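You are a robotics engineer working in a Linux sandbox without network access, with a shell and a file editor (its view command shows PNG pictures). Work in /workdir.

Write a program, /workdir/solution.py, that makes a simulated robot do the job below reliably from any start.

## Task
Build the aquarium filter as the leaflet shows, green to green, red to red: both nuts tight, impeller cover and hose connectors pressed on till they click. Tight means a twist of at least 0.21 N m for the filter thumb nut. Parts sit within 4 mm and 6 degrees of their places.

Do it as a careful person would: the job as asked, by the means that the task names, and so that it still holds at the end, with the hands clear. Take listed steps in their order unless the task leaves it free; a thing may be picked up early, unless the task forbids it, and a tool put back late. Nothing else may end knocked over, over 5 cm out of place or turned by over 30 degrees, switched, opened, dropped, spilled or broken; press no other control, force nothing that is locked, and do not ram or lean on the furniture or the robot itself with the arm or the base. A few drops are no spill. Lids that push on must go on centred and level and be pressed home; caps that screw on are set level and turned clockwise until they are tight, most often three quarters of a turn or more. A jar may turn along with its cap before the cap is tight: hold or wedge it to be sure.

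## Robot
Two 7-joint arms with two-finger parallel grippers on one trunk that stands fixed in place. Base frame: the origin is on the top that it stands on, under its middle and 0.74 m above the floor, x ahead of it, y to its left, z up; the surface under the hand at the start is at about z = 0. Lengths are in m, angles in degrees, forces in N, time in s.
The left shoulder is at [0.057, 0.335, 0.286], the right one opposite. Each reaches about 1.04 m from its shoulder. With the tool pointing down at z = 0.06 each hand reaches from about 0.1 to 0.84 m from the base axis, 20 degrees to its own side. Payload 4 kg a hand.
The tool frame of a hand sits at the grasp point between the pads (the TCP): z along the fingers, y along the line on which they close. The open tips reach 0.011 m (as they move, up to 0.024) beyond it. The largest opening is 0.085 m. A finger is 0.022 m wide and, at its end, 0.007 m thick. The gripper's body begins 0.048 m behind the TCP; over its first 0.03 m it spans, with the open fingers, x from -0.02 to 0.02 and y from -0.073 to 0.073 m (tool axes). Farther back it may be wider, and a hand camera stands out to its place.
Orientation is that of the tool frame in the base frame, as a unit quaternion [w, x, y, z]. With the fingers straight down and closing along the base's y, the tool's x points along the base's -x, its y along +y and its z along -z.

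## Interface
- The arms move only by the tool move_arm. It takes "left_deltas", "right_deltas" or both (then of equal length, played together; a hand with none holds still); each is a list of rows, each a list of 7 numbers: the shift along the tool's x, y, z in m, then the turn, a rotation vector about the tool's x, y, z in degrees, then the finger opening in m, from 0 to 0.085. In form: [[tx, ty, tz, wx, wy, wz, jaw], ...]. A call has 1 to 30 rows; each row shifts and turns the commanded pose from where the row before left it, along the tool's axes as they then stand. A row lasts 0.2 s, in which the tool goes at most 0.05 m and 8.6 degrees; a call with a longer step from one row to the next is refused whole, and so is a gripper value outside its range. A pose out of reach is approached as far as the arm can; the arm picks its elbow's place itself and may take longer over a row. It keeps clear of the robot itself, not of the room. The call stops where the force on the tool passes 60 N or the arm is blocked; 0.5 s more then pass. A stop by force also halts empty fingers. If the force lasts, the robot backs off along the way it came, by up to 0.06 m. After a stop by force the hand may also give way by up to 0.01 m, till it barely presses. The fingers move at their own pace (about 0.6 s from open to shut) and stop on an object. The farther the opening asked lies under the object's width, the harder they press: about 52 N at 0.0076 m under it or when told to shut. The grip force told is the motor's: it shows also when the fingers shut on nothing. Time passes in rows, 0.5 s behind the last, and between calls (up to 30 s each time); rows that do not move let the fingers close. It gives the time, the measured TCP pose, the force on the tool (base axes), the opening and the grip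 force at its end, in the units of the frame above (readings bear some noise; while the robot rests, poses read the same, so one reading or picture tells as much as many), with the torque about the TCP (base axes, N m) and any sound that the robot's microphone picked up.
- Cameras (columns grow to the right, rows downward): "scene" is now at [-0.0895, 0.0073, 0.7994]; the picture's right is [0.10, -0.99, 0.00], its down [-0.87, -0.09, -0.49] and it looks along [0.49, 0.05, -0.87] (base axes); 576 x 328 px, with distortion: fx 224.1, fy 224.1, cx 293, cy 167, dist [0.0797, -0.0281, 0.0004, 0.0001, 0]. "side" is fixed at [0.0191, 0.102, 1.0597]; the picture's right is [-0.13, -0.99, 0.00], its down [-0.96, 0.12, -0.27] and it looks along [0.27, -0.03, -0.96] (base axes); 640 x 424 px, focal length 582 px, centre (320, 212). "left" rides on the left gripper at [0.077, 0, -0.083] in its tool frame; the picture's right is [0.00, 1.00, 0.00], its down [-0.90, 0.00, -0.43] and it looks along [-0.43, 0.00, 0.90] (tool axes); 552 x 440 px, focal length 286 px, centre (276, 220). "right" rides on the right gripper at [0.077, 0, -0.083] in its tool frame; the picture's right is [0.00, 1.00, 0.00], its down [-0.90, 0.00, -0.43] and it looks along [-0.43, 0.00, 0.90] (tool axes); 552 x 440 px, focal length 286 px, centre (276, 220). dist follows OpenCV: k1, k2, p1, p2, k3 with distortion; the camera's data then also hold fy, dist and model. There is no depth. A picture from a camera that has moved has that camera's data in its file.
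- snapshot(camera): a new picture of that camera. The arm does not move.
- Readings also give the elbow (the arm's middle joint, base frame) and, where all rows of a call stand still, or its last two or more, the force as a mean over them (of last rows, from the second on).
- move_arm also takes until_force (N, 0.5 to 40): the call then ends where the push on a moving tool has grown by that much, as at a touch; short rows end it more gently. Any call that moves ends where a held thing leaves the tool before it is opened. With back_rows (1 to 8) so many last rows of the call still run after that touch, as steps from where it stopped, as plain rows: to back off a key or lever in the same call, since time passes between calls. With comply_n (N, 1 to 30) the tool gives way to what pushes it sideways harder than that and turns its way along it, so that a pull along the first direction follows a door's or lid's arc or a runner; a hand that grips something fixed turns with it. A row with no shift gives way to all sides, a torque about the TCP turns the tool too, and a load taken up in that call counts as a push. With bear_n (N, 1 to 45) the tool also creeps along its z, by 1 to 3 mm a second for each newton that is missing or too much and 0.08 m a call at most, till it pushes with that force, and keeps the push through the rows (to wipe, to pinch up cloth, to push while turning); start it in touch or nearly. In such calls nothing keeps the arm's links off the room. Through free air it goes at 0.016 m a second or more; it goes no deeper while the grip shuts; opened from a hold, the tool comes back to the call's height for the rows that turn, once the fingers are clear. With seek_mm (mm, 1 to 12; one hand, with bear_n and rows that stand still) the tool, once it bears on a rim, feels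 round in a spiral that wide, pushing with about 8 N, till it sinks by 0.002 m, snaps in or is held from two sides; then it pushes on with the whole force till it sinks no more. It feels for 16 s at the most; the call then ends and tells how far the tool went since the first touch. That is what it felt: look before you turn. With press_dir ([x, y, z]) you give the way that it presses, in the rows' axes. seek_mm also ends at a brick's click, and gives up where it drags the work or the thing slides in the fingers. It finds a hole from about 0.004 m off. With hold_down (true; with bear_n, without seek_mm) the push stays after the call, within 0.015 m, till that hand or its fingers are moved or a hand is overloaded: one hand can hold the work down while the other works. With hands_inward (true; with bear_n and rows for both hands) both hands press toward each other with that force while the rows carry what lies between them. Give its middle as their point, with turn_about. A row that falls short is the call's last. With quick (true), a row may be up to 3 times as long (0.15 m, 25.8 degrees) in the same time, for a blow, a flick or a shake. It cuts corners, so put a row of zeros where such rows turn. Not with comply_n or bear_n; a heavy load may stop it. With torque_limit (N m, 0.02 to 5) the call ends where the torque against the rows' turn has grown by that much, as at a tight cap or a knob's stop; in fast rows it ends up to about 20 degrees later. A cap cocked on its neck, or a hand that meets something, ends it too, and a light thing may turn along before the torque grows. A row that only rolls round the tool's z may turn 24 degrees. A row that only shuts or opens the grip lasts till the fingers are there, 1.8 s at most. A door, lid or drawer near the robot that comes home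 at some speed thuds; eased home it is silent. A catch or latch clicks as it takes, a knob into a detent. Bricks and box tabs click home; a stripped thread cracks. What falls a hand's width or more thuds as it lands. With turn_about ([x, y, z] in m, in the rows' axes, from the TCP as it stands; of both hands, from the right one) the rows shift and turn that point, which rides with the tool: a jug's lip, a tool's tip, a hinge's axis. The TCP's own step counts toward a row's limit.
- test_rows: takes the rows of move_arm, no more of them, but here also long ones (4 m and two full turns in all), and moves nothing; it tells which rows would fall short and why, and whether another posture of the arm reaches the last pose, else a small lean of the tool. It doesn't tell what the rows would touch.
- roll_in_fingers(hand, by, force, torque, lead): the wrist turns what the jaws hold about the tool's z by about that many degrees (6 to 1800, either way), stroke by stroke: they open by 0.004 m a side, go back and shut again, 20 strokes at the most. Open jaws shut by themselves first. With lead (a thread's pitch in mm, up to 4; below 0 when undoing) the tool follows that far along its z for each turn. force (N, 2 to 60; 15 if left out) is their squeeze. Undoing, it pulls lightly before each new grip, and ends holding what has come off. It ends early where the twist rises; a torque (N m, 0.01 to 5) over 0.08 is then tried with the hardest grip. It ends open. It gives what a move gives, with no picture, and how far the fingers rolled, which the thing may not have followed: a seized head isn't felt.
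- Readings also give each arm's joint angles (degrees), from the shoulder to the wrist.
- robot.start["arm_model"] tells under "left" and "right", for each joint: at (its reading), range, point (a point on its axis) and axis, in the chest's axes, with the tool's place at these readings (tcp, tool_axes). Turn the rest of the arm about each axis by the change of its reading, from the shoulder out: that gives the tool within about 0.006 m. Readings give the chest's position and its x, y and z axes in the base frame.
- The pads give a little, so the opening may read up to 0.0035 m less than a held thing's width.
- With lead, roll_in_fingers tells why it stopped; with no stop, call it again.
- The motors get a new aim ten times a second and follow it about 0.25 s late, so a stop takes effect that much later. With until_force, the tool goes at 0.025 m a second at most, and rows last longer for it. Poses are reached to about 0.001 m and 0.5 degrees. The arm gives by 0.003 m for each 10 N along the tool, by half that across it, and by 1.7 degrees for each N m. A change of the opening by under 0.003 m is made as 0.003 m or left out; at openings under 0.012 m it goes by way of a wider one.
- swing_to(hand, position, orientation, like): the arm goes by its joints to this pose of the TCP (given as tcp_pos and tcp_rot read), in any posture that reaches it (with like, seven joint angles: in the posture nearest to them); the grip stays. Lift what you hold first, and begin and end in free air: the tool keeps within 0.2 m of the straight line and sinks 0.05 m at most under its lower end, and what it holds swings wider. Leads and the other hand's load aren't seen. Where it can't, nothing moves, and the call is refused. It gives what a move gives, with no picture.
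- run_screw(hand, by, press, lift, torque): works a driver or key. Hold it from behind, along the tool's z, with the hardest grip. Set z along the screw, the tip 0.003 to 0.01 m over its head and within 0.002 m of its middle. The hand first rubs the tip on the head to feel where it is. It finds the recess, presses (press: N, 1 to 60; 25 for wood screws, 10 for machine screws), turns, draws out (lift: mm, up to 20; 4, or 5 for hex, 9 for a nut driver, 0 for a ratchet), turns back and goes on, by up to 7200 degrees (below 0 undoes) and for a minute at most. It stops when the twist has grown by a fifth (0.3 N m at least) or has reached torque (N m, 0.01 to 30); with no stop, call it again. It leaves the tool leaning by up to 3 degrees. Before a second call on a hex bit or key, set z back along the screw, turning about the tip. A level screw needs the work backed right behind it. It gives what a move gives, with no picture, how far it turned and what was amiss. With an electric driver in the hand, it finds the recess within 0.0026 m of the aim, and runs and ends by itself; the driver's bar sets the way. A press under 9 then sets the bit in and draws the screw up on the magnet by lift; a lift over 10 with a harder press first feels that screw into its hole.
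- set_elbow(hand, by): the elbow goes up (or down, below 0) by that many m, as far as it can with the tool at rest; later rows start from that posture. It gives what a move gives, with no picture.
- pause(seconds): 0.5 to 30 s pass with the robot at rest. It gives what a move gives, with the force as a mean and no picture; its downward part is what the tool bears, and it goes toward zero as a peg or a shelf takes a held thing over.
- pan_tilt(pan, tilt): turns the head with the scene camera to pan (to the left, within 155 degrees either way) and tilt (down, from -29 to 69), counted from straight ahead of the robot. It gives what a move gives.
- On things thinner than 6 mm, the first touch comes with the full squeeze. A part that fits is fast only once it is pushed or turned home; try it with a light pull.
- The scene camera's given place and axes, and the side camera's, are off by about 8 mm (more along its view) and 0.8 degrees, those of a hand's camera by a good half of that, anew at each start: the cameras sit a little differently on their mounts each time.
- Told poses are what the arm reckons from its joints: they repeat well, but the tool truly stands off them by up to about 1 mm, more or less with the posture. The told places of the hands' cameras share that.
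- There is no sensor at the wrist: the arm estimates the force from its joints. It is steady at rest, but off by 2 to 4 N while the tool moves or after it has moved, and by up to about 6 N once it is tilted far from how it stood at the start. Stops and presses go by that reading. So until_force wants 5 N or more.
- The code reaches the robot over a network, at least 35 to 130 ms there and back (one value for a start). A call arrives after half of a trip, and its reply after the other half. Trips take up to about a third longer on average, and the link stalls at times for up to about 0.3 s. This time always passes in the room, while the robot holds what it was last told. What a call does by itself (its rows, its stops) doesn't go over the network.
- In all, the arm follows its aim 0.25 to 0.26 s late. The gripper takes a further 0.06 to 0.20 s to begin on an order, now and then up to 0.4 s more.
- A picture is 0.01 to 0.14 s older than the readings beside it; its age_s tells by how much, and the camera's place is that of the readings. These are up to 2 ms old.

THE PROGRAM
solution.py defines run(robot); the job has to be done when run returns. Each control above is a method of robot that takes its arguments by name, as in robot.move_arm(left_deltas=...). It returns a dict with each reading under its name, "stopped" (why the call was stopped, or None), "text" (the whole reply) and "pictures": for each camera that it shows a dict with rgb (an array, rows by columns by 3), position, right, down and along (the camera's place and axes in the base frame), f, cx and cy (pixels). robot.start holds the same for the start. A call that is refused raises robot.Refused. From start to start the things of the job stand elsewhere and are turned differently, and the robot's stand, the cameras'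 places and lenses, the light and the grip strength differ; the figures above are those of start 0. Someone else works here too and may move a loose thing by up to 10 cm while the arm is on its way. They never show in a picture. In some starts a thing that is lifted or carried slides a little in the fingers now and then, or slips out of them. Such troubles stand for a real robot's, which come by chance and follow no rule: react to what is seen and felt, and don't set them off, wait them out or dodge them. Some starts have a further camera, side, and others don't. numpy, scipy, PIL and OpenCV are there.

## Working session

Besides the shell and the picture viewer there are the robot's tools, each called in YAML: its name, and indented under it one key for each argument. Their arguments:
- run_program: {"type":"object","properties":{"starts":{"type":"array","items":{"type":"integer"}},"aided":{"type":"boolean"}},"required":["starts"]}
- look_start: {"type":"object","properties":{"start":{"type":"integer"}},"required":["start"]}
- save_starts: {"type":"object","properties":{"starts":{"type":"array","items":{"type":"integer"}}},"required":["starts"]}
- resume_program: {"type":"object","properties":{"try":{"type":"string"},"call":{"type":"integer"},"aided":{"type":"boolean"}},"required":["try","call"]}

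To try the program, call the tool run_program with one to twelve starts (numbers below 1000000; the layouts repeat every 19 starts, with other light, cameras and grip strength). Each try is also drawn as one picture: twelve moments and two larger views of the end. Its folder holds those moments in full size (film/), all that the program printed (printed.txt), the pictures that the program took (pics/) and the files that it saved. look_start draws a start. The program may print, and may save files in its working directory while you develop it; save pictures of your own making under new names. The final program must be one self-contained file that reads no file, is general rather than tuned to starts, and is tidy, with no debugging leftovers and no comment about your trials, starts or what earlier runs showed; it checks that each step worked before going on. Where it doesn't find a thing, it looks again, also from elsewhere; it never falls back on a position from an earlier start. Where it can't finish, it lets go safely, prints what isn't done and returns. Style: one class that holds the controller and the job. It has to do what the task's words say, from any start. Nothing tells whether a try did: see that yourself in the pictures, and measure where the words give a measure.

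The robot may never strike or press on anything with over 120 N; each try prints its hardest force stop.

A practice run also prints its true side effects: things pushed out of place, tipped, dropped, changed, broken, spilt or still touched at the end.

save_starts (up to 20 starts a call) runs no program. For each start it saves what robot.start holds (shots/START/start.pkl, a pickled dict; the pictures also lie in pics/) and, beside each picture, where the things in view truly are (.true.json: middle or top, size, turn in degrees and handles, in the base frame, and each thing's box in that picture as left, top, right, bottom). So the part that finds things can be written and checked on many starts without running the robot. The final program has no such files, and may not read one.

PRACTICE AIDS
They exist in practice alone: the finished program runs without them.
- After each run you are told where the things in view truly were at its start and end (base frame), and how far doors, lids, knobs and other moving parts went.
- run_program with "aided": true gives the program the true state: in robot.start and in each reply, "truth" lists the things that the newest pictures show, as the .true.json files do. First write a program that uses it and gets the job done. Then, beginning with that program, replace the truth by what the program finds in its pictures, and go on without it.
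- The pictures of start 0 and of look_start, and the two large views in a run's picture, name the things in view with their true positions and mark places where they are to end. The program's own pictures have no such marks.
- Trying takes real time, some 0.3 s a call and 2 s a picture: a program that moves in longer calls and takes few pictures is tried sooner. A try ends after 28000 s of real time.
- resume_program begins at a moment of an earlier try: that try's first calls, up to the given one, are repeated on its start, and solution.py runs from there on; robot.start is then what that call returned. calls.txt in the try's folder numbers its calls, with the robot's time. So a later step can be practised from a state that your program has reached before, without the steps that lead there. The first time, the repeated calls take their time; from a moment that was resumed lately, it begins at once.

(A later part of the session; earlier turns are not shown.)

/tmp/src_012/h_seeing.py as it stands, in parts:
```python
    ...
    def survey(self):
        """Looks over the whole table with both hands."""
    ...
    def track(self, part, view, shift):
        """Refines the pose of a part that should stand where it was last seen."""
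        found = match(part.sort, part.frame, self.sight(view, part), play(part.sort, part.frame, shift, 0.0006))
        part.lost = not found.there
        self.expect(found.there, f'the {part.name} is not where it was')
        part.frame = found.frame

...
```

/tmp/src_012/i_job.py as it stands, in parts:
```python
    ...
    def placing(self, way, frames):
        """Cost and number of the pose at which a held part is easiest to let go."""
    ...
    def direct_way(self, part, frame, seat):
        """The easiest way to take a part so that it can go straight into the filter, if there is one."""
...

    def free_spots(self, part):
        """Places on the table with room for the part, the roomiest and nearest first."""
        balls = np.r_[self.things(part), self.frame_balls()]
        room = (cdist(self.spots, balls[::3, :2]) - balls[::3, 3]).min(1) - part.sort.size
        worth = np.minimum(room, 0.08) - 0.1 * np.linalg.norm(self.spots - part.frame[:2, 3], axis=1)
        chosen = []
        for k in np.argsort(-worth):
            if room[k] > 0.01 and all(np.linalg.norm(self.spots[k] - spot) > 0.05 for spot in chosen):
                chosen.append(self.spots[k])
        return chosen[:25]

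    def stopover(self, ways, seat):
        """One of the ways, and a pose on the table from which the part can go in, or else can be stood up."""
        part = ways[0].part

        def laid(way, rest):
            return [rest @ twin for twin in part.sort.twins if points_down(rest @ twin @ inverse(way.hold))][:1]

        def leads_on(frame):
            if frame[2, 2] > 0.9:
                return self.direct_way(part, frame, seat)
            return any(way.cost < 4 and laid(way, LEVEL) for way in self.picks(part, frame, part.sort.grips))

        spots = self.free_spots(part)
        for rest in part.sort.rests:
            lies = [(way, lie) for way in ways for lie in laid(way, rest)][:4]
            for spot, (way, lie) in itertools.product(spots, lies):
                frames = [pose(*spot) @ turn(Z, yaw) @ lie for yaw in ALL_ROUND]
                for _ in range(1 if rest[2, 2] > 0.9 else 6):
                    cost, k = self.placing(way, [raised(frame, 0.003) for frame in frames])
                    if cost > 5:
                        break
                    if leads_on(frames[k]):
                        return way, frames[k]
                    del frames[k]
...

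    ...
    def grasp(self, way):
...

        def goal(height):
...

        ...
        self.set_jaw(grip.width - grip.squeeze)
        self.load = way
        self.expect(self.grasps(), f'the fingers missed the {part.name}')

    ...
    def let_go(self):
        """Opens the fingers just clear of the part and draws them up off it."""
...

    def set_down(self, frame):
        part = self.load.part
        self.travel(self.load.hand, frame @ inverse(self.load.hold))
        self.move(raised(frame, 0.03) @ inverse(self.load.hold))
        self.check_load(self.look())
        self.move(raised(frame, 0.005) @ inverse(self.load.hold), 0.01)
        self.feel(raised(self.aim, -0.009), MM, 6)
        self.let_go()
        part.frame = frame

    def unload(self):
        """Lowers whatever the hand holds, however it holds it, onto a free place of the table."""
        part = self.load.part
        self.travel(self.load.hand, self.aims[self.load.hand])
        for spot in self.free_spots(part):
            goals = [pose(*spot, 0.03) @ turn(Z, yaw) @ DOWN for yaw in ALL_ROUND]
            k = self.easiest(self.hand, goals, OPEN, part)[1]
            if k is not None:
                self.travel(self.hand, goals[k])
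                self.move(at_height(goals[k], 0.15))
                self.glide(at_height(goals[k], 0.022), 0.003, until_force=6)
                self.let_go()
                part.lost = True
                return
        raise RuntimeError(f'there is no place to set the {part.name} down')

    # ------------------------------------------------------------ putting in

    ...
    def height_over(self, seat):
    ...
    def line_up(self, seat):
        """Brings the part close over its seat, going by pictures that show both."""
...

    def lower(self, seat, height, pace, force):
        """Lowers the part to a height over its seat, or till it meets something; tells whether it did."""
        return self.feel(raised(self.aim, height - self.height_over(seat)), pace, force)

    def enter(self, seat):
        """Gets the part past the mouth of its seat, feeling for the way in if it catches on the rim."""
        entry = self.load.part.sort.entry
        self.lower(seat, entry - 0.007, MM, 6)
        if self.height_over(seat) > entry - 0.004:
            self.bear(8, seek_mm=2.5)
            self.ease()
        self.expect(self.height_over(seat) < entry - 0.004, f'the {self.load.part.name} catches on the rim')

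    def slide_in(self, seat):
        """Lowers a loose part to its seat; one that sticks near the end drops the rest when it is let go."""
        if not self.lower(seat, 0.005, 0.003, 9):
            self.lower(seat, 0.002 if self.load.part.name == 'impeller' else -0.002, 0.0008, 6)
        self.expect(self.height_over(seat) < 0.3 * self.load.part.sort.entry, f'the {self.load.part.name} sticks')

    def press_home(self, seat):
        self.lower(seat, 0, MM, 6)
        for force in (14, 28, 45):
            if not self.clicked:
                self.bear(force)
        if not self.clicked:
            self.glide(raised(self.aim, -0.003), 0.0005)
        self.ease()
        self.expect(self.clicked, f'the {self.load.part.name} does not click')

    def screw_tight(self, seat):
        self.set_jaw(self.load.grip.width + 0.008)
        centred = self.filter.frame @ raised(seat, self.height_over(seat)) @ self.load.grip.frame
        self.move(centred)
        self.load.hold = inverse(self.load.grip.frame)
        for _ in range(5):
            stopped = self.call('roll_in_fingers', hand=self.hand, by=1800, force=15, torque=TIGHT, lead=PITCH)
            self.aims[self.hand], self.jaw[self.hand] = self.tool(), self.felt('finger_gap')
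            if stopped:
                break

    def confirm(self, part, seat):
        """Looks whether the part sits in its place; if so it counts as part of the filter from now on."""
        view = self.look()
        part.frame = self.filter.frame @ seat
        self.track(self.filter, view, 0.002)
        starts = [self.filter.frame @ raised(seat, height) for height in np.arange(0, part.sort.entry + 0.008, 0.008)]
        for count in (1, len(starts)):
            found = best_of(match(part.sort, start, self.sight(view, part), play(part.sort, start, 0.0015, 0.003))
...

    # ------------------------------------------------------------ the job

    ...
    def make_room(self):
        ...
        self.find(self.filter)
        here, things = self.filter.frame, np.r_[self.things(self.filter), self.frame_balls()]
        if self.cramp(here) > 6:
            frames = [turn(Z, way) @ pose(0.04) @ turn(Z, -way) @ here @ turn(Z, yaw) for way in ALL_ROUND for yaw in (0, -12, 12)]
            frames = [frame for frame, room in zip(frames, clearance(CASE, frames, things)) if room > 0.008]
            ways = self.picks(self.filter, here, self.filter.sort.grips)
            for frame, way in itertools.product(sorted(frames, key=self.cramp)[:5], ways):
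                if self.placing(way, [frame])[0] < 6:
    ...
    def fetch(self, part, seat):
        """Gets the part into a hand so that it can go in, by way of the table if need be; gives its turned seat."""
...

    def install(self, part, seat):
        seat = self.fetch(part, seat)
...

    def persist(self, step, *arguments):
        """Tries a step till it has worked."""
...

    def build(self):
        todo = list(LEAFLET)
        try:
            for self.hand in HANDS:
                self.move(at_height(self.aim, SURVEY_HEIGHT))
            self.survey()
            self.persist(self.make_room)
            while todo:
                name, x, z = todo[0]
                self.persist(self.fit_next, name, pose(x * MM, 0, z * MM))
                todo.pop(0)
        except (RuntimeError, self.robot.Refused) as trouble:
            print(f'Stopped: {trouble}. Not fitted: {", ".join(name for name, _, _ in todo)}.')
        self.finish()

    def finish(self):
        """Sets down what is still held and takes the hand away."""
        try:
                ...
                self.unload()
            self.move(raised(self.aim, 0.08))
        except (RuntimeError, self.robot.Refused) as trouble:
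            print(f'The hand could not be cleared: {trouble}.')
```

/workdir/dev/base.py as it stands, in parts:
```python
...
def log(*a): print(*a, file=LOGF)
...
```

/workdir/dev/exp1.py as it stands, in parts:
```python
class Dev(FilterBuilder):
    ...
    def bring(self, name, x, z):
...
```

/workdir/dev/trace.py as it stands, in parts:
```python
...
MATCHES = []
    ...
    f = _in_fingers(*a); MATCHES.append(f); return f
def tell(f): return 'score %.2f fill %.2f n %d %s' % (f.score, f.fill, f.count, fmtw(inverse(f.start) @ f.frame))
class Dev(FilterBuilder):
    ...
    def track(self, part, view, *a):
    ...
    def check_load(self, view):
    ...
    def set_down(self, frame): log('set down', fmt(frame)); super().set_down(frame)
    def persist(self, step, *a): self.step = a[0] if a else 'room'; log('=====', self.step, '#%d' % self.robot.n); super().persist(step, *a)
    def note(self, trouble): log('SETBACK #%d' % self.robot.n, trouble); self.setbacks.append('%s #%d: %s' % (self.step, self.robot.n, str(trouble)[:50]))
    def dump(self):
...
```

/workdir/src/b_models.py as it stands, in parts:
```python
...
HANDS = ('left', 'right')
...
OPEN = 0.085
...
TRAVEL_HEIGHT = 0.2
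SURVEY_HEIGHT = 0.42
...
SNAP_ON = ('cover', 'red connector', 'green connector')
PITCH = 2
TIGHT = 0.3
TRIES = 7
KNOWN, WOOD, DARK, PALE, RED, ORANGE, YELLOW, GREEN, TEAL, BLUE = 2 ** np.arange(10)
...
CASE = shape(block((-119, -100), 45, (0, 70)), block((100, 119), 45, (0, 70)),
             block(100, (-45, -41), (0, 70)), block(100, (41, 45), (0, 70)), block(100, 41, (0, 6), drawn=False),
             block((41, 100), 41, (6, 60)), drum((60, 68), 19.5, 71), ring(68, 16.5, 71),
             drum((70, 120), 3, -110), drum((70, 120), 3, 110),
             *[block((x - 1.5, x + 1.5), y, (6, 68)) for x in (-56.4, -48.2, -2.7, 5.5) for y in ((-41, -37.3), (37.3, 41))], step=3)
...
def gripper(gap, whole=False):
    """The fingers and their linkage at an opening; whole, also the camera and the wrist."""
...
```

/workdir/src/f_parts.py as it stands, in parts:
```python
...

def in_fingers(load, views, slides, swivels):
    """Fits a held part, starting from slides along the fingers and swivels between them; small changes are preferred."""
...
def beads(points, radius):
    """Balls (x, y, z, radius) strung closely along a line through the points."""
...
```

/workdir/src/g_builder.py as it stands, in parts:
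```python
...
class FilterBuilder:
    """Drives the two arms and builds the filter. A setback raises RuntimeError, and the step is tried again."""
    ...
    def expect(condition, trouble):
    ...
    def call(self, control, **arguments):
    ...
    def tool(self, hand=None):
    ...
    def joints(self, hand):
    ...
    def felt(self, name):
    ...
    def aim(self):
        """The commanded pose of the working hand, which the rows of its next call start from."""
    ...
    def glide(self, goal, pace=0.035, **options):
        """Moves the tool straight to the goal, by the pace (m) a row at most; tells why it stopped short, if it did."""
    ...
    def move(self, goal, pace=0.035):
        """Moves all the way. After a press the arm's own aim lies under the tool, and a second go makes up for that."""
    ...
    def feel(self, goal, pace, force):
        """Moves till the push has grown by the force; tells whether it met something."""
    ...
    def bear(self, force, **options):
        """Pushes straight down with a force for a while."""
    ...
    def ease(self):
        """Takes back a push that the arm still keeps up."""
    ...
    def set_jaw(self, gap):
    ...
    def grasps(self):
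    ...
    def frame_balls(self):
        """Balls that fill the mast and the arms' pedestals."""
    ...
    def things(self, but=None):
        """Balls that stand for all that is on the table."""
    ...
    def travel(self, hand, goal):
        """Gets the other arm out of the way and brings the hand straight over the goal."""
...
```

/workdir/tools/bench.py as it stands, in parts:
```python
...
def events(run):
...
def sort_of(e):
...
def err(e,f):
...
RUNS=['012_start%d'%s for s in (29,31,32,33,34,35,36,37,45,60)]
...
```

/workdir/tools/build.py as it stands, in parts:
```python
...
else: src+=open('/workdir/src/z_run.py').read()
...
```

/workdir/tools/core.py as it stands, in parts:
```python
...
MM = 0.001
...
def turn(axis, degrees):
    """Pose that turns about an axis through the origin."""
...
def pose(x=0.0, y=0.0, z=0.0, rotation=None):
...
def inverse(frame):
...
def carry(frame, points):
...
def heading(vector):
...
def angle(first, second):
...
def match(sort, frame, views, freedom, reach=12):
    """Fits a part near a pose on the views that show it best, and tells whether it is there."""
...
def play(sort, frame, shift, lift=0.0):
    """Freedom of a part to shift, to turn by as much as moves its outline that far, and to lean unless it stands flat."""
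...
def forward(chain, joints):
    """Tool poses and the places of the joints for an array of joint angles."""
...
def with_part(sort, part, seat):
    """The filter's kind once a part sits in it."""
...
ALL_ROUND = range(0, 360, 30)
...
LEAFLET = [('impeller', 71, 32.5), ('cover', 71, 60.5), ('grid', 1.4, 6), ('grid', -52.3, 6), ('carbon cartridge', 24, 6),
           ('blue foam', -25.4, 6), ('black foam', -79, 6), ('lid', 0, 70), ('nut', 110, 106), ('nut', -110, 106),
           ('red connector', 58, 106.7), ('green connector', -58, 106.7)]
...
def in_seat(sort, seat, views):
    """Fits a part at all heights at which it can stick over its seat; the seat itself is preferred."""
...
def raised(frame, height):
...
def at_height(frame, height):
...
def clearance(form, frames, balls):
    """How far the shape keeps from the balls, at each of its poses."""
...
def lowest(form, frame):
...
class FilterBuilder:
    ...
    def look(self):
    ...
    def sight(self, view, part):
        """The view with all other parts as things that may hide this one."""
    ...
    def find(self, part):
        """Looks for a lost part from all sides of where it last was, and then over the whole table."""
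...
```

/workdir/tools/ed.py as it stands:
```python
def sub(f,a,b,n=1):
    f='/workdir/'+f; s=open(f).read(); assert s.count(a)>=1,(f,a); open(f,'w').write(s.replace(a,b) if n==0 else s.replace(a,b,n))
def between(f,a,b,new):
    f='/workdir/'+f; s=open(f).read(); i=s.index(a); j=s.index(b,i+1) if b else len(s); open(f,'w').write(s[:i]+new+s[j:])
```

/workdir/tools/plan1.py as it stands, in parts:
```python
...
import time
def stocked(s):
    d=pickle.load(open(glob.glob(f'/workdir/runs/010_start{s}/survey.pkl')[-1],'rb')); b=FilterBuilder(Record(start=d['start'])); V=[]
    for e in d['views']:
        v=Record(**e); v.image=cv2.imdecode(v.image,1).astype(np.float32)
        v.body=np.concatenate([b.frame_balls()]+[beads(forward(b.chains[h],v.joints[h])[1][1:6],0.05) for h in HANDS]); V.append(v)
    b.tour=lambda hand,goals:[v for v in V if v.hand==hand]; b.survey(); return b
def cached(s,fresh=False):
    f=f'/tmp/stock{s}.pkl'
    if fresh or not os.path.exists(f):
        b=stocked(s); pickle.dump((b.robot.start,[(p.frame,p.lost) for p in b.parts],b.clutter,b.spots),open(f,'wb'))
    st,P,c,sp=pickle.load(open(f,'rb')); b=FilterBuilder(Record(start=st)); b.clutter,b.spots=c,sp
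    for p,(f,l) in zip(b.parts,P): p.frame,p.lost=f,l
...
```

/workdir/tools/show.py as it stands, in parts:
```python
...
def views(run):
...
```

```bash
cd /workdir && cat > /tmp/e.py <<'E'
from ed import *
J='src/i_job.py'
between(J,"    def free_spots(self","    def stopover(",'''    def free_spots(self, part):
        """Places on the table with room round them, the roomiest and nearest first."""
        balls = np.r_[self.things(part), self.frame_balls()]
        room = (cdist(self.spots, balls[::3, :2]) - balls[::3, 3]).min(1) - min(part.sort.size, 0.06)
        worth = np.minimum(room, 0.08) - 0.1 * np.linalg.norm(self.spots - part.frame[:2, 3], axis=1)
        chosen = []
        for k in np.argsort(-worth):
            if room[k] > 0.01 and all(np.linalg.norm(self.spots[k] - spot) > 0.05 for spot in chosen):
                chosen.append(self.spots[k])
        return chosen[:25]

    def roomy(self, part, frames):
        """Those of the poses at which a part keeps clear of everything else."""
        rooms = clearance(part.sort.form, frames, np.r_[self.things(part), self.frame_balls()])
        return [frame for frame, room in zip(frames, rooms) if room > 0.008]

''')
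sub(J,"frames = [pose(*spot) @ turn(Z, yaw) @ lie for yaw in ALL_ROUND]","frames = self.roomy(part, [pose(*spot) @ turn(Z, yaw) @ lie for yaw in ALL_ROUND])")
sub(J,"        self.load = way\n","        self.load, way.taken = way, self.aim\n")
between(J,"    def set_down(self","    # ------------------------------------------------------------ putting in",'''    def set_down(self, frame):
        """Puts the held part on the table; where its hold is in doubt, the hand feels its way down."""
        load = self.load
        self.travel(load.hand, frame @ inverse(load.hold))
        self.move(raised(frame, 0.04) @ inverse(load.hold))
        if load.sure:
            self.check_load(self.look())
            self.move(raised(frame, 0.005) @ inverse(load.hold), 0.01)
        depth = 0.009 if load.sure else lowest(gripper(load.grip.width), self.aim) - MM
        self.feel(raised(self.aim, -depth), MM, 6)
        self.let_go()
        load.part.frame, load.part.lost = frame, not load.sure

    def unload(self):
        """Sets the held part down on a free place, as it lay when it was taken."""
        part, held = self.load.part, self.load.taken @ self.load.hold
        lie = pose(*-carry(held, part.sort.middle)[:2], -lowest(part.sort.form, held)) @ held
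        for spot in self.free_spots(part):
            frames = self.roomy(part, [pose(*spot) @ turn(Z, yaw) @ lie for yaw in ALL_ROUND])
            k = self.placing(self.load, [raised(frame, 0.01) for frame in frames])[1]
            if k is not None:
                return self.set_down(frames[k])
        raise RuntimeError(f'there is no place to set the {part.name} down')

''')
between(J,"    def lower(self","    # ------------------------------------------------------------ the job",'''    def lower(self, seat, height, pace, force):
        """Lowers the part to a height over its seat, or till it meets something; tells whether it did."""
        way = self.height_over(seat) - height
        return way > 0 and self.feel(raised(self.aim, -way), pace, force)

    def wriggle(self):
        """Feels for the way on where the part has caught on an edge."""
        self.bear(8, seek_mm=2.5)
        self.ease()

    def enter(self, seat):
        """Gets the part past the mouth of its seat."""
        part = self.load.part
        self.lower(seat, part.sort.entry - 0.007, MM, 6)
        if self.height_over(seat) > part.sort.entry - 0.004:
            self.wriggle()
        self.expect(self.height_over(seat) < part.sort.entry - 0.004, f'the {part.name} catches on the rim')
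        part.rolled = 0

    def slide_in(self, seat):
        """Lowers a loose part to its seat. The impeller drops the last bit, as the fingers would meet its well."""
        part = self.load.part
        for _ in range(3):
            if self.lower(seat, 0.005, 0.003, 9) and self.height_over(seat) > 0.008:
                self.wriggle()
        self.lower(seat, 0.002 if part.name == 'impeller' else -0.002, 0.0008, 6)
        self.expect(self.height_over(seat) < 0.3 * part.sort.entry, f'the {part.name} sticks')

    def press_home(self, seat):
        """Presses harder and harder till the part clicks."""
        part = self.load.part
        self.lower(seat, 0, MM, 6)
        for force in (14, 24, 34, 45):
            if not part.fast:
                self.bear(force)
        if not part.fast:
            self.glide(raised(self.aim, -0.003), 0.0005)
        self.ease()
        self.expect(part.fast, f'the {part.name} does not click')

    def roll(self, by, torque):
        stopped = self.call('roll_in_fingers', hand=self.hand, by=by, force=15, torque=torque, lead=math.copysign(PITCH, by))
        self.aims[self.hand], self.jaw[self.hand] = self.tool(), self.felt('finger_gap')
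        self.load.part.rolled += math.copysign(self.reading['fingers rolled'], by)
        return stopped

    def screw_tight(self, seat):
        """Centres the fingers on the stud and turns the nut till it is tight. One that binds early is undone."""
        nut, grip = self.load.part, self.load.grip
        self.set_jaw(grip.width + 0.008)
        centred = self.filter.frame @ raised(seat, max(0, self.height_over(seat))) @ grip.frame
        self.move(centred)
        self.load.hold = inverse(grip.frame)
        twisted = 'torque' in str(next(filter(None, (self.roll(1800, TIGHT) for _ in range(5))), None))
        nut.fast = twisted and nut.rolled > THREAD
        if not nut.fast:
            for _ in range(3):
                if twisted and nut.rolled > -180 and self.roll(-max(180, min(1800, nut.rolled + 360)), 2 * TIGHT):
                    break
            self.set_jaw(grip.width - grip.squeeze)
            raise RuntimeError('the nut does not run down')

    def standing_in(self, part, seat):
        """How far a part's middle is from its place in the filter, and the seat turned as the part now stands."""
        sits = inverse(self.filter.frame) @ part.frame
        off = carry(sits, part.sort.middle) - carry(seat, part.sort.middle)
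        return off, pose(*seat[:3, 3]) @ turn(Z, heading(sits[:3, 0]))

    def started(self, part, seat):
        """Whether a part that was let go already stands in the mouth of its seat."""
        off = self.standing_in(part, seat)[0]
        return math.hypot(*off[:2]) < 0.005 and off[2] < part.sort.entry - 0.004 and abs(part.frame[2, 2]) > 0.98

    def confirm(self, part, seat, leeway):
        """Looks whether a loose part sits in its place, by the leeway too high at most."""
        view = self.look()
        self.track(self.filter, view, 0.002)
        found = in_seat(part.sort, self.filter.frame @ seat, self.sight(view, part))
        part.lost = found is None
        self.expect(found, f'the {part.name} is not in its place')
        part.frame = found.frame
        off = self.standing_in(part, seat)[0]
        self.expect(math.hypot(*off[:2]) < 0.0035 and off[2] < leeway and angle(part.frame[:3, 2], Z) < 5,
                    f'the {part.name} is not home')

''')
sub(J,"""        here, things = self.filter.frame, np.r_[self.things(self.filter), self.frame_balls()]
""","""        here = self.filter.frame
""")
sub(J,"""            frames = [frame for frame, room in zip(frames, clearance(CASE, frames, things)) if room > 0.008]
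""","")
sub(J,"sorted(frames, key=self.cramp)[:5]","sorted(self.roomy(self.filter, frames), key=self.cramp)[:5]")
between(J,"    def install(self","    def persist(",'''    def bring(self, part, seat):
        """Has the part held in the mouth of its seat; gives the seat, turned to suit the hold."""
        self.find(self.filter)
        if not self.load:
            self.find(part)
            way = self.started(part, seat) and self.direct_way(part, part.frame, seat)
            if way:
                self.grasp(way)
                return self.standing_in(part, seat)[1]
        seat = self.fetch(part, seat)
        self.line_up(seat)
        self.enter(seat)
        return seat

    def install(self, part, seat):
        """Puts a part in and checks it: by its click, by its twist, or by touch and sight."""
        if not part.fast:
            seat = self.bring(part, seat)
            finish = self.press_home if part.name in SNAP_ON else self.screw_tight if part.name == 'nut' else self.slide_in
            finish(seat)
            bottomed = self.height_over(seat) < 0.003 and self.felt('finger_force') > 10
            self.let_go()
            if not part.fast:
                self.confirm(part, seat, 0.007 if bottomed else 0.0035)
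        off, turned = self.standing_in(part, seat)
        self.parts = [other for other in self.parts if other is not part]
        self.filter.sort = with_part(self.filter.sort, part.sort, seat if part.fast else pose(*off[:2]) @ turned)

    def recover(self):
        """After a setback, rises clear and sorts out what is still in the hand. What is held fast is let go."""
        self.call('pause', seconds=1.0)
        self.aims[self.hand] = self.tool()
        self.ease()
        if self.load and self.load.hand == self.hand:
            if self.load.part.fast:
                self.let_go()
            elif not self.grasps():
                self.load.part.frame, self.load.part.lost = self.tool() @ self.load.hold, True
                self.load = None
        if self.aim[2, 3] < TRAVEL_HEIGHT and self.glide(at_height(self.aim, TRAVEL_HEIGHT), 0.004, until_force=7):
            if self.load:
                self.let_go()
        if not self.load:
            self.set_jaw(OPEN)
        elif not self.load.sure:
            self.unload()

''')
between(J,"    def build(self","    def finish(",'''    def build(self):
        todo = list(LEAFLET)
        try:
            for self.hand in HANDS:
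                self.glide(at_height(self.aim, SURVEY_HEIGHT))
            self.persist(self.survey)
            self.persist(self.make_room)
            while todo:
                name, x, z = todo[0]
                part = min((part for part in self.parts if part.name == name), key=lambda part: part.lost)
                self.persist(self.install, part, pose(x * MM, 0, z * MM))
                todo.pop(0)
        except RuntimeError as trouble:
            print(f'Stopped: {trouble}. Not fitted: {", ".join(name for name, _, _ in todo)}.')
        self.finish()

''')
sub(J,"            self.move(raised(self.aim, 0.08))\n","            self.glide(raised(self.aim, 0.08))\n")
sub('src/b_models.py',"TIGHT = 0.3\n","THREAD = 1700\nTIGHT = 0.3\n")
sub('src/b_models.py',"TRIES = 7","TRIES = 9")
T='dev/trace.py'
between(T,"    def confirm(self","    def stopover(",'''    def confirm(self, part, seat, leeway):
        try: super().confirm(part, seat, leeway)
        finally:
            v = self.views[-1]; off = self.standing_in(part, seat)[0]
            log('confirm', part.name, 'lost' if part.lost else '', 'off', (off / MM).round(1), 'leeway', leeway, 'tilt %.1f' % angle(part.frame[:3, 2], Z), self.err(part.name, part.sort, part.frame, v)); v.notes.append((part.sort.form, part.frame))
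''')
sub(T,"self.step = a[0] if a else 'room'","self.step = a[0].name if a else step.__name__")
E
PYTHONPATH=tools python3 /tmp/e.py && python3 tools/build.py && cat tools/bench.py | head -60
```

```text
1525 lines
# replays track fits from perturbed true poses
from show import *
import collections,time
_src=open('/workdir/dev/base.py').read(); exec(_src[_src.index('def fmt('):_src.index('class Spy')])
def name_of(form):
    out=[n for n,s in KINDS.items() if len(form.solids)>=len(s.form.solids) and np.allclose(form.solids[0].half,s.form.solids[0].half,atol=6e-4) and (n=='case' or len(form.solids)==len(s.form.solids))]
    return out
def truths(v,name): return [t for t in v.truth or [] if TRUE.get(t['name'])==name]
def tframe(t,name,like):
    sort=KINDS[name]; mid=np.array([0,0,.06]) if name=='case' else sort.middle
    f=pose(*t['centre'])@turn(Z,t['yaw'])@pose(*-mid)
    return min((f@w for w in [turn(Z,a) for a in range(0,360,180 if not sort.round else 60)]),key=lambda g:gap_between(g,like)[1])
def prepared(run):
    st=load(run); V=views(run)
    for v in V: v.colours=colours_in(v.image*st['cameras'][v.hand].balance)
    return V
def events(run):
    for v in prepared(run):
        if len(v.notes)>3: continue
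        for form,frame in v.notes:
            held=getattr(v,'held',None) is not None and np.allclose(v.held,frame)
            c=[(np.linalg.norm(carry(frame,KINDS[n].middle)-t['centre']),n,t) for n in name_of(form) for t in truths(v,n)]
            if not c: continue
            d,n,t=min(c,key=lambda x:x[0]); form0=form
            if d>0.04 or t['tilt']>1: continue
            others=[(f,g) for f,g in v.notes if f is not form]
            yield Record(run=run,v=v,name=n,form=form,old=frame,true=tframe(t,n,frame),held=held,others=others)
def sort_of(e):
    if e.name=='case' and 'DRAW' in os.environ:
        e.form=shape(*e.form.solids[:len(CASE.solids)],*[Record(**{**vars(s),'drawn':bool(eval(os.environ['DRAW']))}) for s in e.form.solids[len(CASE.solids):]],step=3)
    return kind(e.form,KINDS['case'].colours) if e.name=='case' else KINDS[e.name]
def stats(R):
    for n,r in sorted(R.items()):
        r=np.array(r); e=r[:,:3]; lat=np.hypot(e[:,0],e[:,1])
        print('%-22s n %3d lat med %.1f p90 %.1f max %.1f | z mean %.1f sd %.1f max %.1f | rot p90 %.1f max %.1f | score p10 %.2f min %.2f | bad %d'%(n,len(r),np.median(lat),np.quantile(lat,.9),lat.max(),e[:,2].mean(),e[:,2].std(),np.abs(e[:,2]).max(),np.quantile(r[:,3],.9),r[:,3].max(),np.quantile(r[:,4],.1),r[:,4].min(),(np.abs(e).max(1)>2.8).sum()))
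def err(e,f):
    s=KINDS[e.name]; d=(carry(f.frame,s.middle)-carry(e.true,s.middle))/MM
    return [*d, angle(f.frame[:3,2],Z) if s.round else gap_between(f.frame,e.true)[1], f.score]
RUNS=['012_start%d'%s for s in (29,31,32,33,34,35,36,37,45,60)]
if 'SET' in os.environ: exec(os.environ['SET'],vars(core))
if __name__=='__main__':
    rng=np.random.default_rng(1); R=collections.defaultdict(list); t0=time.process_time(); sorts={}
    for run in RUNS[int(sys.argv[1])::int(sys.argv[2])]:
        for e in events(run):
            if len(sys.argv)>3 and e.name not in sys.argv[3:]: continue
            v=Record(**{**vars(e.v),'hiders':e.v.hiders+e.others})
            if e.held:
                name,hold,grip,score=v.load; true=inverse(v.tool)@e.true
                pin=pose(z=fingertip(grip.width)-BITE); h=pin@pose(rng.normal()*.0012,0,rng.normal()*.0012)@turn(Y,rng.normal()*1.2)@inverse(pin)@true
                L=Record(part=Record(sort=KINDS[name]),hold=h,grip=grip); f=in_fingers(L,[v],[0],[0])
                if f.score<0.55: f=in_fingers(L,[v],(-0.006,0,0.006,0.012),range(-32,33,8))
            else:
                key=(e.name,len(e.form.solids),run); s=sorts.get(key) or sorts.setdefault(key,sort_of(e))
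                start=pose(*rng.normal(size=2)*.0017)@e.true@turn(Z,rng.normal()*math.degrees(.0015/s.size)); f=match(s,start,[v],play(s,start,0.002,0.0006))
            r=err(e,f); R[e.name+(' held' if e.held else '')].append(r)
            if np.abs(r[:3]).max()>2.8: print(' ',run[4:],e.v.n,e.name,e.held,np.round(r,2))
    stats(R); print('cpu',time.process_time()-t0)
```

```bash
cd /workdir && cat > /tmp/e.py <<'E'
from ed import *
J='src/i_job.py'
between(J,"        twisted = 'torque' in","    def standing_in(",'''        for _ in range(5):
            stopped = self.roll(1800, TIGHT)
            if stopped:
                break
        twisted = 'torque' in str(stopped)
        nut.fast = twisted and nut.rolled > THREAD
        if not nut.fast:
            while twisted and nut.rolled > -180 and not self.roll(-900, 2 * TIGHT):
                pass
            self.set_jaw(grip.width - grip.squeeze)
            raise RuntimeError('the nut does not run down')

''')
sub('src/f_parts.py',"def in_fingers(",'''def near_by(sort, frame, views, shift):
    """Fits a standing part that should be within the shift of a pose, but may have been pushed farther."""
    close = match(sort, frame, views, play(sort, frame, shift, 0.0006))
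    starts = [pose(*0.012 * np.array(step)) @ frame for step in itertools.product((-1, 0, 1), repeat=2)]
    rough = max((match(sort, start, views, play(sort, start, 0.005), 24) for start in starts), key=lambda found: found.worth)
    far = match(sort, rough.frame, views, play(sort, rough.frame, 0.001, 0.0006))
    return far if far.worth > close.worth + 0.06 else close


def in_fingers(''')
E
PYTHONPATH=tools python3 /tmp/e.py && cat > tools/b4.py <<'E'
from bench import *
rng=np.random.default_rng(1); R=collections.defaultdict(list); t0=time.process_time(); sorts={}; n=0
for run in RUNS[int(sys.argv[1])::int(sys.argv[2])]:
    for i,e in enumerate(events(run)):
        if e.held or i%3: continue
        v=Record(**{**vars(e.v),'hiders':e.v.hiders+e.others})
        key=(e.name,len(e.form.solids),run); s=sorts.get(key) or sorts.setdefault(key,sort_of(e))
        for off in (0.001,0.007,0.016):
            a=rng.uniform(0,6.28); start=pose(off*math.cos(a),off*math.sin(a))@e.true@turn(Z,rng.normal()*math.degrees(off/2/max(.05,s.size)))
            for nm,f in (('n',match(s,start,[v],play(s,start,0.002,0.0006))),('w',near_by(s,start,[v],0.002))):
                r=err(e,f); bad=np.abs(r[:3]).max()>2.8 or (r[3]>4 and e.name!='impeller')
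                R['case' if e.name=='case' else 'part',off,nm].append((not f.there,f.there and bad)); n+=nm=='w'
                if nm=='w' and f.there and bad: print(run[4:],e.v.n,e.name,off,np.round(r,2))
for k in sorted(R): print(k,len(R[k]),'lost,wrong',np.sum(R[k],0))
print('cpu each',(time.process_time()-t0)/n)
E
cd tools && export OMP_NUM_THREADS=1 && (python3 b4.py 0 2 > /tmp/o0 2>&1 & python3 b4.py 1 2 > /tmp/o1 2>&1; wait; cat /tmp/o0 /tmp/o1)
```

```text
start34 221 grid 0.016 [ -3.96 -14.26  -0.19   4.51   0.57]
start34 261 grid 0.007 [-4.16 -3.56 -0.15  0.34  0.73]
('case', 0.001, 'n') 28 lost,wrong [0 0]
('case', 0.001, 'w') 28 lost,wrong [0 0]
('case', 0.007, 'n') 28 lost,wrong [0 6]
('case', 0.007, 'w') 28 lost,wrong [0 0]
('case', 0.016, 'n') 28 lost,wrong [21  7]
('case', 0.016, 'w') 28 lost,wrong [0 0]
('part', 0.001, 'n') 41 lost,wrong [0 0]
('part', 0.001, 'w') 41 lost,wrong [0 0]
('part', 0.007, 'n') 41 lost,wrong [1 6]
('part', 0.007, 'w') 41 lost,wrong [0 1]
('part', 0.016, 'n') 41 lost,wrong [35  6]
('part', 0.016, 'w') 41 lost,wrong [0 1]
cpu each 0.37500607945410636
start31 110 case 0.007 [-4.96 -1.87 -0.38  0.41  0.61]
start35 304 case 0.007 [-1.84  6.17 -0.98  0.38  0.56]
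start37 211 grid 0.007 [ 4.1  -3.25 -0.05  1.75  0.65]
start37 246 grid 0.001 [-0.09  3.22  0.24  2.31  0.8 ]
start37 246 grid 0.007 [-0.13  3.3   0.16  2.37  0.8 ]
start37 246 grid 0.016 [-0.11  3.29  0.16  2.36  0.8 ]
start37 421 case 0.001 [16.18  5.44  0.09  0.39  0.87]
start37 421 case 0.007 [16.19  5.37  0.09  0.39  0.87]
('case', 0.001, 'n') 63 lost,wrong [0 0]
('case', 0.001, 'w') 63 lost,wrong [0 1]
('case', 0.007, 'n') 63 lost,wrong [3 9]
('case', 0.007, 'w') 63 lost,wrong [0 3]
('case', 0.016, 'n') 63 lost,wrong [54  9]
('case', 0.016, 'w') 63 lost,wrong [0 0]
('part', 0.001, 'n') 44 lost,wrong [0 1]
('part', 0.001, 'w') 44 lost,wrong [0 1]
('part', 0.007, 'n') 44 lost,wrong [5 4]
('part', 0.007, 'w') 44 lost,wrong [0 2]
('part', 0.016, 'n') 44 lost,wrong [40  4]
('part', 0.016, 'w') 44 lost,wrong [0 1]
cpu each 0.4312879300186916
```

```bash
cd /workdir/tools && cat > b4.py <<'E'
from bench import *
rng=np.random.default_rng(1); sorts={}; out=[]
for run in RUNS[int(sys.argv[1])::int(sys.argv[2])]:
    for i,e in enumerate(events(run)):
        if e.held or (i%3 and e.name!='case'): continue
        v=Record(**{**vars(e.v),'hiders':e.v.hiders+e.others}); views=[v]
        key=(e.name,len(e.form.solids),run); sort=sorts.get(key) or sorts.setdefault(key,sort_of(e))
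        for off in (0.001,0.008):
            a=rng.uniform(0,6.28); frame=pose(off*math.cos(a),off*math.sin(a))@e.true@turn(Z,rng.normal()*math.degrees(off/2/max(.05,sort.size)))
            close = match(sort, frame, views, play(sort, frame, .002, 0.0006))
            starts = [pose(*0.012 * np.array(step)) @ frame for step in itertools.product((-1, 0, 1), repeat=2)]
            rough = max((match(sort, start, views, play(sort, start, 0.005), 24) for start in starts), key=lambda found: found.worth)
            far = match(sort, rough.frame, views, play(sort, rough.frame, 0.001, 0.0006))
            out.append((run[-2:],e.v.n,e.name,off,*[(np.abs(err(e,f)[:3]).max(),f.score,f.fill,f.count) for f in (close,far)]))
pickle.dump(out,open('/tmp/b4_%s.pkl'%sys.argv[1],'wb'))
E
export OMP_NUM_THREADS=1 && (python3 b4.py 0 2 & python3 b4.py 1 2; wait) && python3 - <<'E'
import pickle,numpy as np
np.set_printoptions(precision=2,suppress=True)
O=sum((pickle.load(open(f'/tmp/b4_{k}.pkl','rb')) for k in (0,1)),[]); print(len(O))
for r in O:
    c,f=np.array(r[4]),np.array(r[5]); d=f[1]+f[2]/2-c[1]-c[2]/2
    if c[0]<2.8<f[0] and d>0.0: print('HARM',r[:4],c,f,round(d,2))
    if f[0]<2.8<c[0] and d<0.13: print('help',r[:4],c,f,round(d,2))
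    if min(f[0],c[0])>2.8: print('both',r[:4],c,f,round(d,2))
E
```

```text
722
help ('29', 292, 'case', 0.008) [  8.5    0.58   0.99 224.78] [  1.1    0.69   0.99 222.4 ] 0.11
help ('29', 368, 'case', 0.008) [  6.2    0.53   0.99 167.81] [  1.13   0.65   0.99 163.35] 0.12
HARM ('29', 371, 'case', 0.008) [  1.72   0.63   0.99 148.74] [  7.27   0.65   0.99 135.8 ] 0.02
help ('29', 402, 'case', 0.008) [  7.23   0.66   0.97 243.82] [  1.1    0.78   0.97 246.1 ] 0.11
help ('32', 321, 'case', 0.008) [  7.69   0.61   0.99 153.53] [  0.66   0.68   0.99 163.76] 0.07
both ('32', 324, 'case', 0.008) [  3.55   0.52   0.99 140.41] [  7.56   0.55   0.99 125.29] 0.03
HARM ('34', 261, 'grid', 0.001) [ 1.1   0.76  0.91 95.13] [ 5.82  0.74  0.98 96.11] 0.02
both ('34', 261, 'grid', 0.008) [ 4.21  0.73  0.99 96.84] [ 5.82  0.74  0.98 96.11] 0.01
help ('36', 158, 'grid', 0.008) [  5.09   0.63   0.85 103.67] [  1.25   0.81   0.7  102.78] 0.11
help ('36', 252, 'case', 0.001) [  3.59   0.69   0.99 185.61] [  0.45   0.74   0.99 152.55] 0.05
help ('36', 280, 'case', 0.008) [  4.05   0.59   0.99 170.48] [  2.36   0.61   0.99 168.75] 0.02
both ('36', 283, 'case', 0.008) [  8.54   0.62   0.99 130.48] [  8.56   0.61   0.99 130.6 ] -0.01
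help ('45', 136, 'case', 0.008) [  7.99   0.65   0.97 556.54] [  0.95   0.77   0.96 586.15] 0.12
help ('31', 107, 'case', 0.008) [  4.83   0.57   0.96 606.24] [  0.13   0.68   0.96 627.31] 0.1
help ('31', 110, 'case', 0.008) [  4.96   0.61   0.98 577.29] [  0.16   0.67   0.99 605.33] 0.06
both ('33', 280, 'case', 0.008) [ 10.22   0.64   0.99 245.86] [ 10.32   0.64   0.99 246.27] 0.01
help ('35', 160, 'grid', 0.008) [ 4.93  0.71  0.99 99.07] [ 2.14  0.8   0.99 99.02] 0.1
help ('35', 304, 'case', 0.008) [  8.66   0.55   0.99 155.56] [  1.95   0.6    0.98 153.47] 0.05
HARM ('35', 307, 'case', 0.008) [  2.5    0.6    0.98 132.76] [  7.96   0.6    0.99 134.62] 0.01
both ('37', 246, 'grid', 0.001) [  3.24   0.8    0.97 101.58] [  3.3    0.8    0.97 101.47] 0.0
both ('37', 246, 'grid', 0.008) [  4.83   0.71   0.98 101.58] [  3.29   0.8    0.97 101.47] 0.08
help ('37', 358, 'case', 0.008) [  8.05   0.68   0.99 154.65] [  1.45   0.8    0.99 145.17] 0.12
help ('37', 389, 'case', 0.008) [  9.91   0.73   0.99 141.9 ] [  1.8    0.8    0.99 149.59] 0.07
HARM ('37', 421, 'case', 0.001) [  0.62   0.69   0.98 246.23] [16.17  0.87  0.86 99.04] 0.12
both ('37', 421, 'case', 0.008) [  7.17   0.49   0.96 227.42] [16.17  0.87  0.86 99.06] 0.33
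help ('60', 107, 'case', 0.008) [  5.85   0.53   0.96 708.21] [  1.4    0.65   0.95 688.44] 0.11
help ('60', 204, 'case', 0.008) [  7.42   0.58   0.99 275.39] [  0.54   0.7    0.99 271.65] 0.12
HARM ('60', 207, 'case', 0.008) [  2.72   0.53   0.99 253.93] [  7.22   0.62   0.99 232.07] 0.09
```

```bash
cd /workdir && cat > /tmp/e.py <<'E'
from ed import *
sub('src/f_parts.py',"return far if far.worth > close.worth + 0.06 else close","return far if far.worth > close.worth + 0.05 and far.count > 0.8 * close.count else close")
sub('src/h_seeing.py',"found = match(part.sort, part.frame, self.sight(view, part), play(part.sort, part.frame, shift, 0.0006))","found = near_by(part.sort, part.frame, self.sight(view, part), shift)")
sub('dev/trace.py',"def tell(f)","""_near_by = near_by
def near_by(sort, frame, *a):
    f = _near_by(sort, frame, *a); f.start = frame; MATCHES[:] = [f]; return f
def tell(f)""")
between('tools/plan1.py',"def stocked(s):","def cached(",'''def stocked(s):
    if s>28:
        import show
        run='012_start%d'%s; b=FilterBuilder(Record(start=show.load(run)['start'])); V=[v for v in show.views(run)[:18] if v.tool[2,3]>0.41]
    else:
      d=pickle.load(open(glob.glob(f'/workdir/runs/010_start{s}/survey.pkl')[-1],'rb')); b=FilterBuilder(Record(start=d['start'])); V=[]
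      for e in d['views']:
        v=Record(**e); v.image=cv2.imdecode(v.image,1).astype(np.float32)
        v.body=np.concatenate([b.frame_balls()]+[beads(forward(b.chains[h],v.joints[h])[1][1:6],0.05) for h in HANDS]); V.append(v)
    b.tour=lambda hand,goals:[v for v in V if v.hand==hand]; b.survey(); return b
''')
E
PYTHONPATH=tools python3 /tmp/e.py && python3 tools/build.py dev/base.py dev/trace.py && cd tools && export OMP_NUM_THREADS=1 FRESH=1 && (timeout 560 python3 plan1.py 19 21 23 25 27 29 31 33 35 37 > /tmp/o0 2>&1 & timeout 560 python3 plan1.py 20 22 24 26 28 30 32 34 36 > /tmp/o1 2>&1; wait; cat /tmp/o0 /tmp/o1 | sort)
```

```text
1648 lines
19 cramp 1.2|impel r0 1.3+6.8|cover l0 1.7+2.4|grid l0 3.7+2.3|grid r15 2.7+2.3|carbo l0 1.6+2.2|blue  l0 2.2+2.5|black l0 1.2+3.1|lid l0 1.4+1.4|nut l0 1.2+2.2|nut l0 1.2+3.1|red c (r60 2.1 t0) l0 1.8+1.3|green (l15 1.2 t101) (l100 1.2 t101) (l100 1.2 t101) 6s
20 cramp 1.2|impel r0 2.2+6.8|cover l0 1.7+2.4|grid r15 2.8+2.3|grid r30 3.3+2.5|carbo r0 1.3+2.2|blue  r0 1.7+2.1|black l15 2.6+2.3|lid l0 1.2+1.4|nut l0 2.5+2.2|nut r0 2.2+2.3|red c (l100 1.9 t101) (r60 1.7 t0) l0 1.7+1.3|green (l15 1.3 t101) (l60 1.3 t0) l0 1.4+1.6 10s
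21 cramp 2.8|impel r0 2.5+8.0|cover (r45 1.1 t0) r0 3.2+3.5|grid r15 4.8+2.3|grid r15 4.5+2.3|carbo r0 2.1+2.7|blue  (l45 2.3 t0) r15 2.3+2.2 3s|black r0 1.2+2.2|lid r0 1.6+1.6|nut r0 1.3+3.9|nut r0 1.2+2.3|red c (r80 1.3 t101) (r60 1.3 t0) r0 1.2+1.7 7s|green (r120 3.1 t101) (l60 2.5 t0) r0 3.5+1.4 6s
22 cramp 1.2|impel l0 1.9+6.7|cover l0 1.2+2.4|grid r15 2.8+2.4|grid r15 2.9+2.4|carbo r0 2.2+2.4|blue  r0 1.2+2.3|black r15 2.5+2.3|lid l0 1.9+2.0|nut (l135 2.1 t90) (l55 4.2 t0) l0 1.2+2.2 3s|nut (r135 1.6 t90) (l55 1.4 t0) r0 2.7+2.2|red c (r80 1.2 t101) (r60 1.0 t0) l0 3.1+1.3|green (l60 1.3 t0) l0 1.5+2.4
23 cramp 1.2|impel (r105 5.5 t76) (r55 3.8 t0) r0 1.2+8.5 4s|cover (l20 2.0 t0) l0 2.0+2.5 3s|grid r0 1.8+3.1|grid r0 1.3+2.4|carbo l0 1.8+2.2|blue  l0 1.7+2.1|black l0 1.2+2.1|lid l0 1.9+1.6|nut r0 3.2+3.9|nut l0 4.8+2.2|red c (r60 6.9 t0) r0 3.9+2.3|green (r80 1.1 t101) (r60 2.2 t0) r0 2.1+1.3
24 cramp 1.2|impel r0 1.7+8.4|cover l0 1.9+2.5|grid r0 1.7+2.9|grid r0 1.2+2.3|carbo l0 1.7+2.2|blue  l15 3.5+2.1|black r0 1.9+2.2|lid r0 1.6+1.8|nut l0 4.4+2.3|nut l0 2.6+3.5|red c (l100 2.6 t101) (r40 3.5 t0) l0 1.6+1.3 4s|green (l15 2.0 t101) (r40 3.1 t0) l0 1.2+1.4
25 cramp 1.2|impel r0 1.3+7.2|cover (l20 3.8 t0) l0 2.0+2.5 4s|grid r0 2.1+2.2|grid r15 2.2+2.3|carbo l15 3.6+2.5|blue  l0 1.1+2.2|black l0 1.2+2.2|lid l0 1.5+1.5|nut l0 1.2+2.2|nut r0 4.0+2.2|red c (l60 2.2 t0) l0 2.0+1.3|green (l15 1.2 t101) (r60 1.6 t0) l0 1.3+1.3
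26 cramp 1.2|impel r0 1.3+7.6|cover l0 2.2+2.5|grid r0 2.1+2.2|grid r15 2.5+2.2|carbo r0 3.9+2.5|blue  r0 1.2+2.1|black l0 1.8+2.1|lid l0 1.3+1.6|nut r0 2.0+3.2|nut l0 2.0+2.3|red c (l15 1.4 t101) (l80 1.4 t101) (l80 1.4 t101) 10s|green (r60 2.4 t0) l0 1.8+1.3
27 cramp inf|impel l0 1.7+8.1|cover (r35 10.6 t0) l0 1.9+3.4 4s|grid l0 3.6+2.3|grid l15 3.0+2.3|carbo l0 1.2+2.3|blue  l0 1.4+2.2|black l45 15.1+3.8|lid l15 3.3+1.6|nut (l45 1.6 t90) (l55 1.4 t90) (l55 1.4 t90) 72s|nut l0 4.7+2.2|red c (r60 1.6 t0) l0 1.3+1.5|green (r40 3.2 t0) r0 3.9+2.4
28 cramp 1.7|impel r0 1.2+8.1|cover (r35 1.5 t0) r0 1.2+3.6|grid r0 1.3+3.0|grid r15 2.5+2.2|carbo l0 1.7+2.2|blue  l0 1.6+2.1|black l0 1.2+2.1|lid l0 1.4+1.6|nut l0 3.3+2.8|nut l0 1.3+2.2|red c (l60 1.4 t101) (l60 2.3 t0) l0 1.5+1.3 4s|green (r40 2.6 t0) r0 3.9+1.3
29 cramp 1.2|impel l0 5.8+6.8|cover l0 1.1+2.5|grid r0 1.7+3.4|grid r0 1.2+2.6|carbo r15 2.5+3.1|blue  r0 1.2+2.9|black l0 1.7+2.1|lid l0 1.2+1.5|nut l0 3.3+2.3|nut ***NOPICK 5s|red c (r60 2.0 t0) l0 1.2+1.3|green ***NOSPOT 4s
30 cramp 1.2|impel ***NOPICK 3s|cover (r45 1.0 t0) l0 1.7+2.5|grid r15 3.4+2.9|grid r0 1.4+2.2|carbo l0 2.4+2.2|blue  r0 1.7+2.3|black l0 1.7+2.5|lid l0 1.4+1.5|nut l0 1.7+2.3|nut l0 4.3+2.7|red c ***NOSPOT 4s|green (r40 2.6 t0) l0 1.8+1.3
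31 cramp 3.0|impel l0 2.4+7.0|cover l0 1.2+2.5|grid r15 3.1+2.6|grid r15 2.2+2.5|carbo r0 1.2+2.3|blue  r0 1.5+2.2|black l0 1.7+2.6|lid r0 1.6+1.5|nut r0 2.9+2.2|nut l0 1.7+3.3|red c (l40 3.0 t0) l0 1.2+1.3|green (l60 1.3 t0) l0 3.4+1.3
32 cramp 3.4|impel r0 1.4+9.2|cover (r45 1.6 t0) r0 2.8+4.8|grid l0 1.7+2.3|grid l0 1.2+2.2|carbo l0 1.3+3.2|blue  l0 3.0+2.1|black l0 1.3+2.1|lid r0 2.4+3.5|nut r0 1.2+4.1|nut r0 3.2+3.1|red c ***NOSPOT 4s|green ***NOPICK
33 cramp 1.2|impel l0 1.9+6.8|cover (l20 1.3 t0) l0 1.5+2.5|grid l0 2.5+2.2|grid r0 1.9+2.2|carbo r0 1.3+2.4|blue  r0 1.4+2.1|black (r45 1.4 t0) r0 1.2+2.1 3s|lid r0 1.1+1.5|nut (r135 1.1 t90) (r45 1.9 t0) r0 1.1+3.2 9s|nut r0 1.2+2.2|red c (r15 1.8 t101) (r15 1.3 t101) (l60 2.1 t0) 13s|green (r60 1.0 t0) l0 3.6+1.3
34 cramp 1.2|impel r0 2.7+7.8|cover r0 1.2+3.4|grid r0 1.4+2.2|grid r15 2.2+2.8|carbo l0 2.7+2.3|blue  r0 1.9+2.1|black l0 1.8+2.6|lid l0 1.3+1.5|nut r0 2.5+3.6|nut l0 1.7+2.6|red c (l80 1.6 t101) (l80 1.2 t101) (l60 3.2 t0) 7s|green (l80 5.6 t101) (r60 1.7 t0) l0 1.2+1.3 3s
35 cramp 1.2|impel l0 1.7+6.7|cover l0 2.6+2.5|grid r0 1.7+3.1|grid r0 2.1+2.5|carbo l0 1.8+2.2|blue  r0 1.9+2.7|black l0 1.6+2.3|lid l30 3.3+1.7|nut l0 2.5+2.3|nut l0 1.5+2.7|red c (r60 3.3 t0) r0 1.6+2.2|green (r120 1.3 t101) (r120 1.1 t101) (r120 1.1 t101) 8s
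36 cramp 1.2|impel r0 1.2+6.8|cover l0 4.9+2.4|grid r15 3.4+2.4|grid r0 1.2+2.4|carbo l0 1.8+2.5|blue  l0 1.2+2.9|black l0 1.2+3.4|lid l15 2.4+1.4|nut (l20 1.2 t0) l0 1.2+2.2|nut l0 1.2+3.2|red c (l60 2.2 t0) l0 1.2+1.3|green (r40 4.9 t0) l0 1.2+1.9
37 cramp 1.2|impel l0 1.6+6.7|cover l0 2.3+2.5|grid r0 2.6+2.3|grid r15 2.5+2.2|carbo l15 3.5+2.4|blue  l0 1.2+2.1|black l0 1.1+2.3|lid r0 1.6+1.7|nut l0 2.4+2.3|nut l0 1.4+2.5|red c (r40 2.7 t0) l0 3.4+1.3|green (l100 2.0 t101) (r60 2.3 t0) l0 1.2+1.3
```

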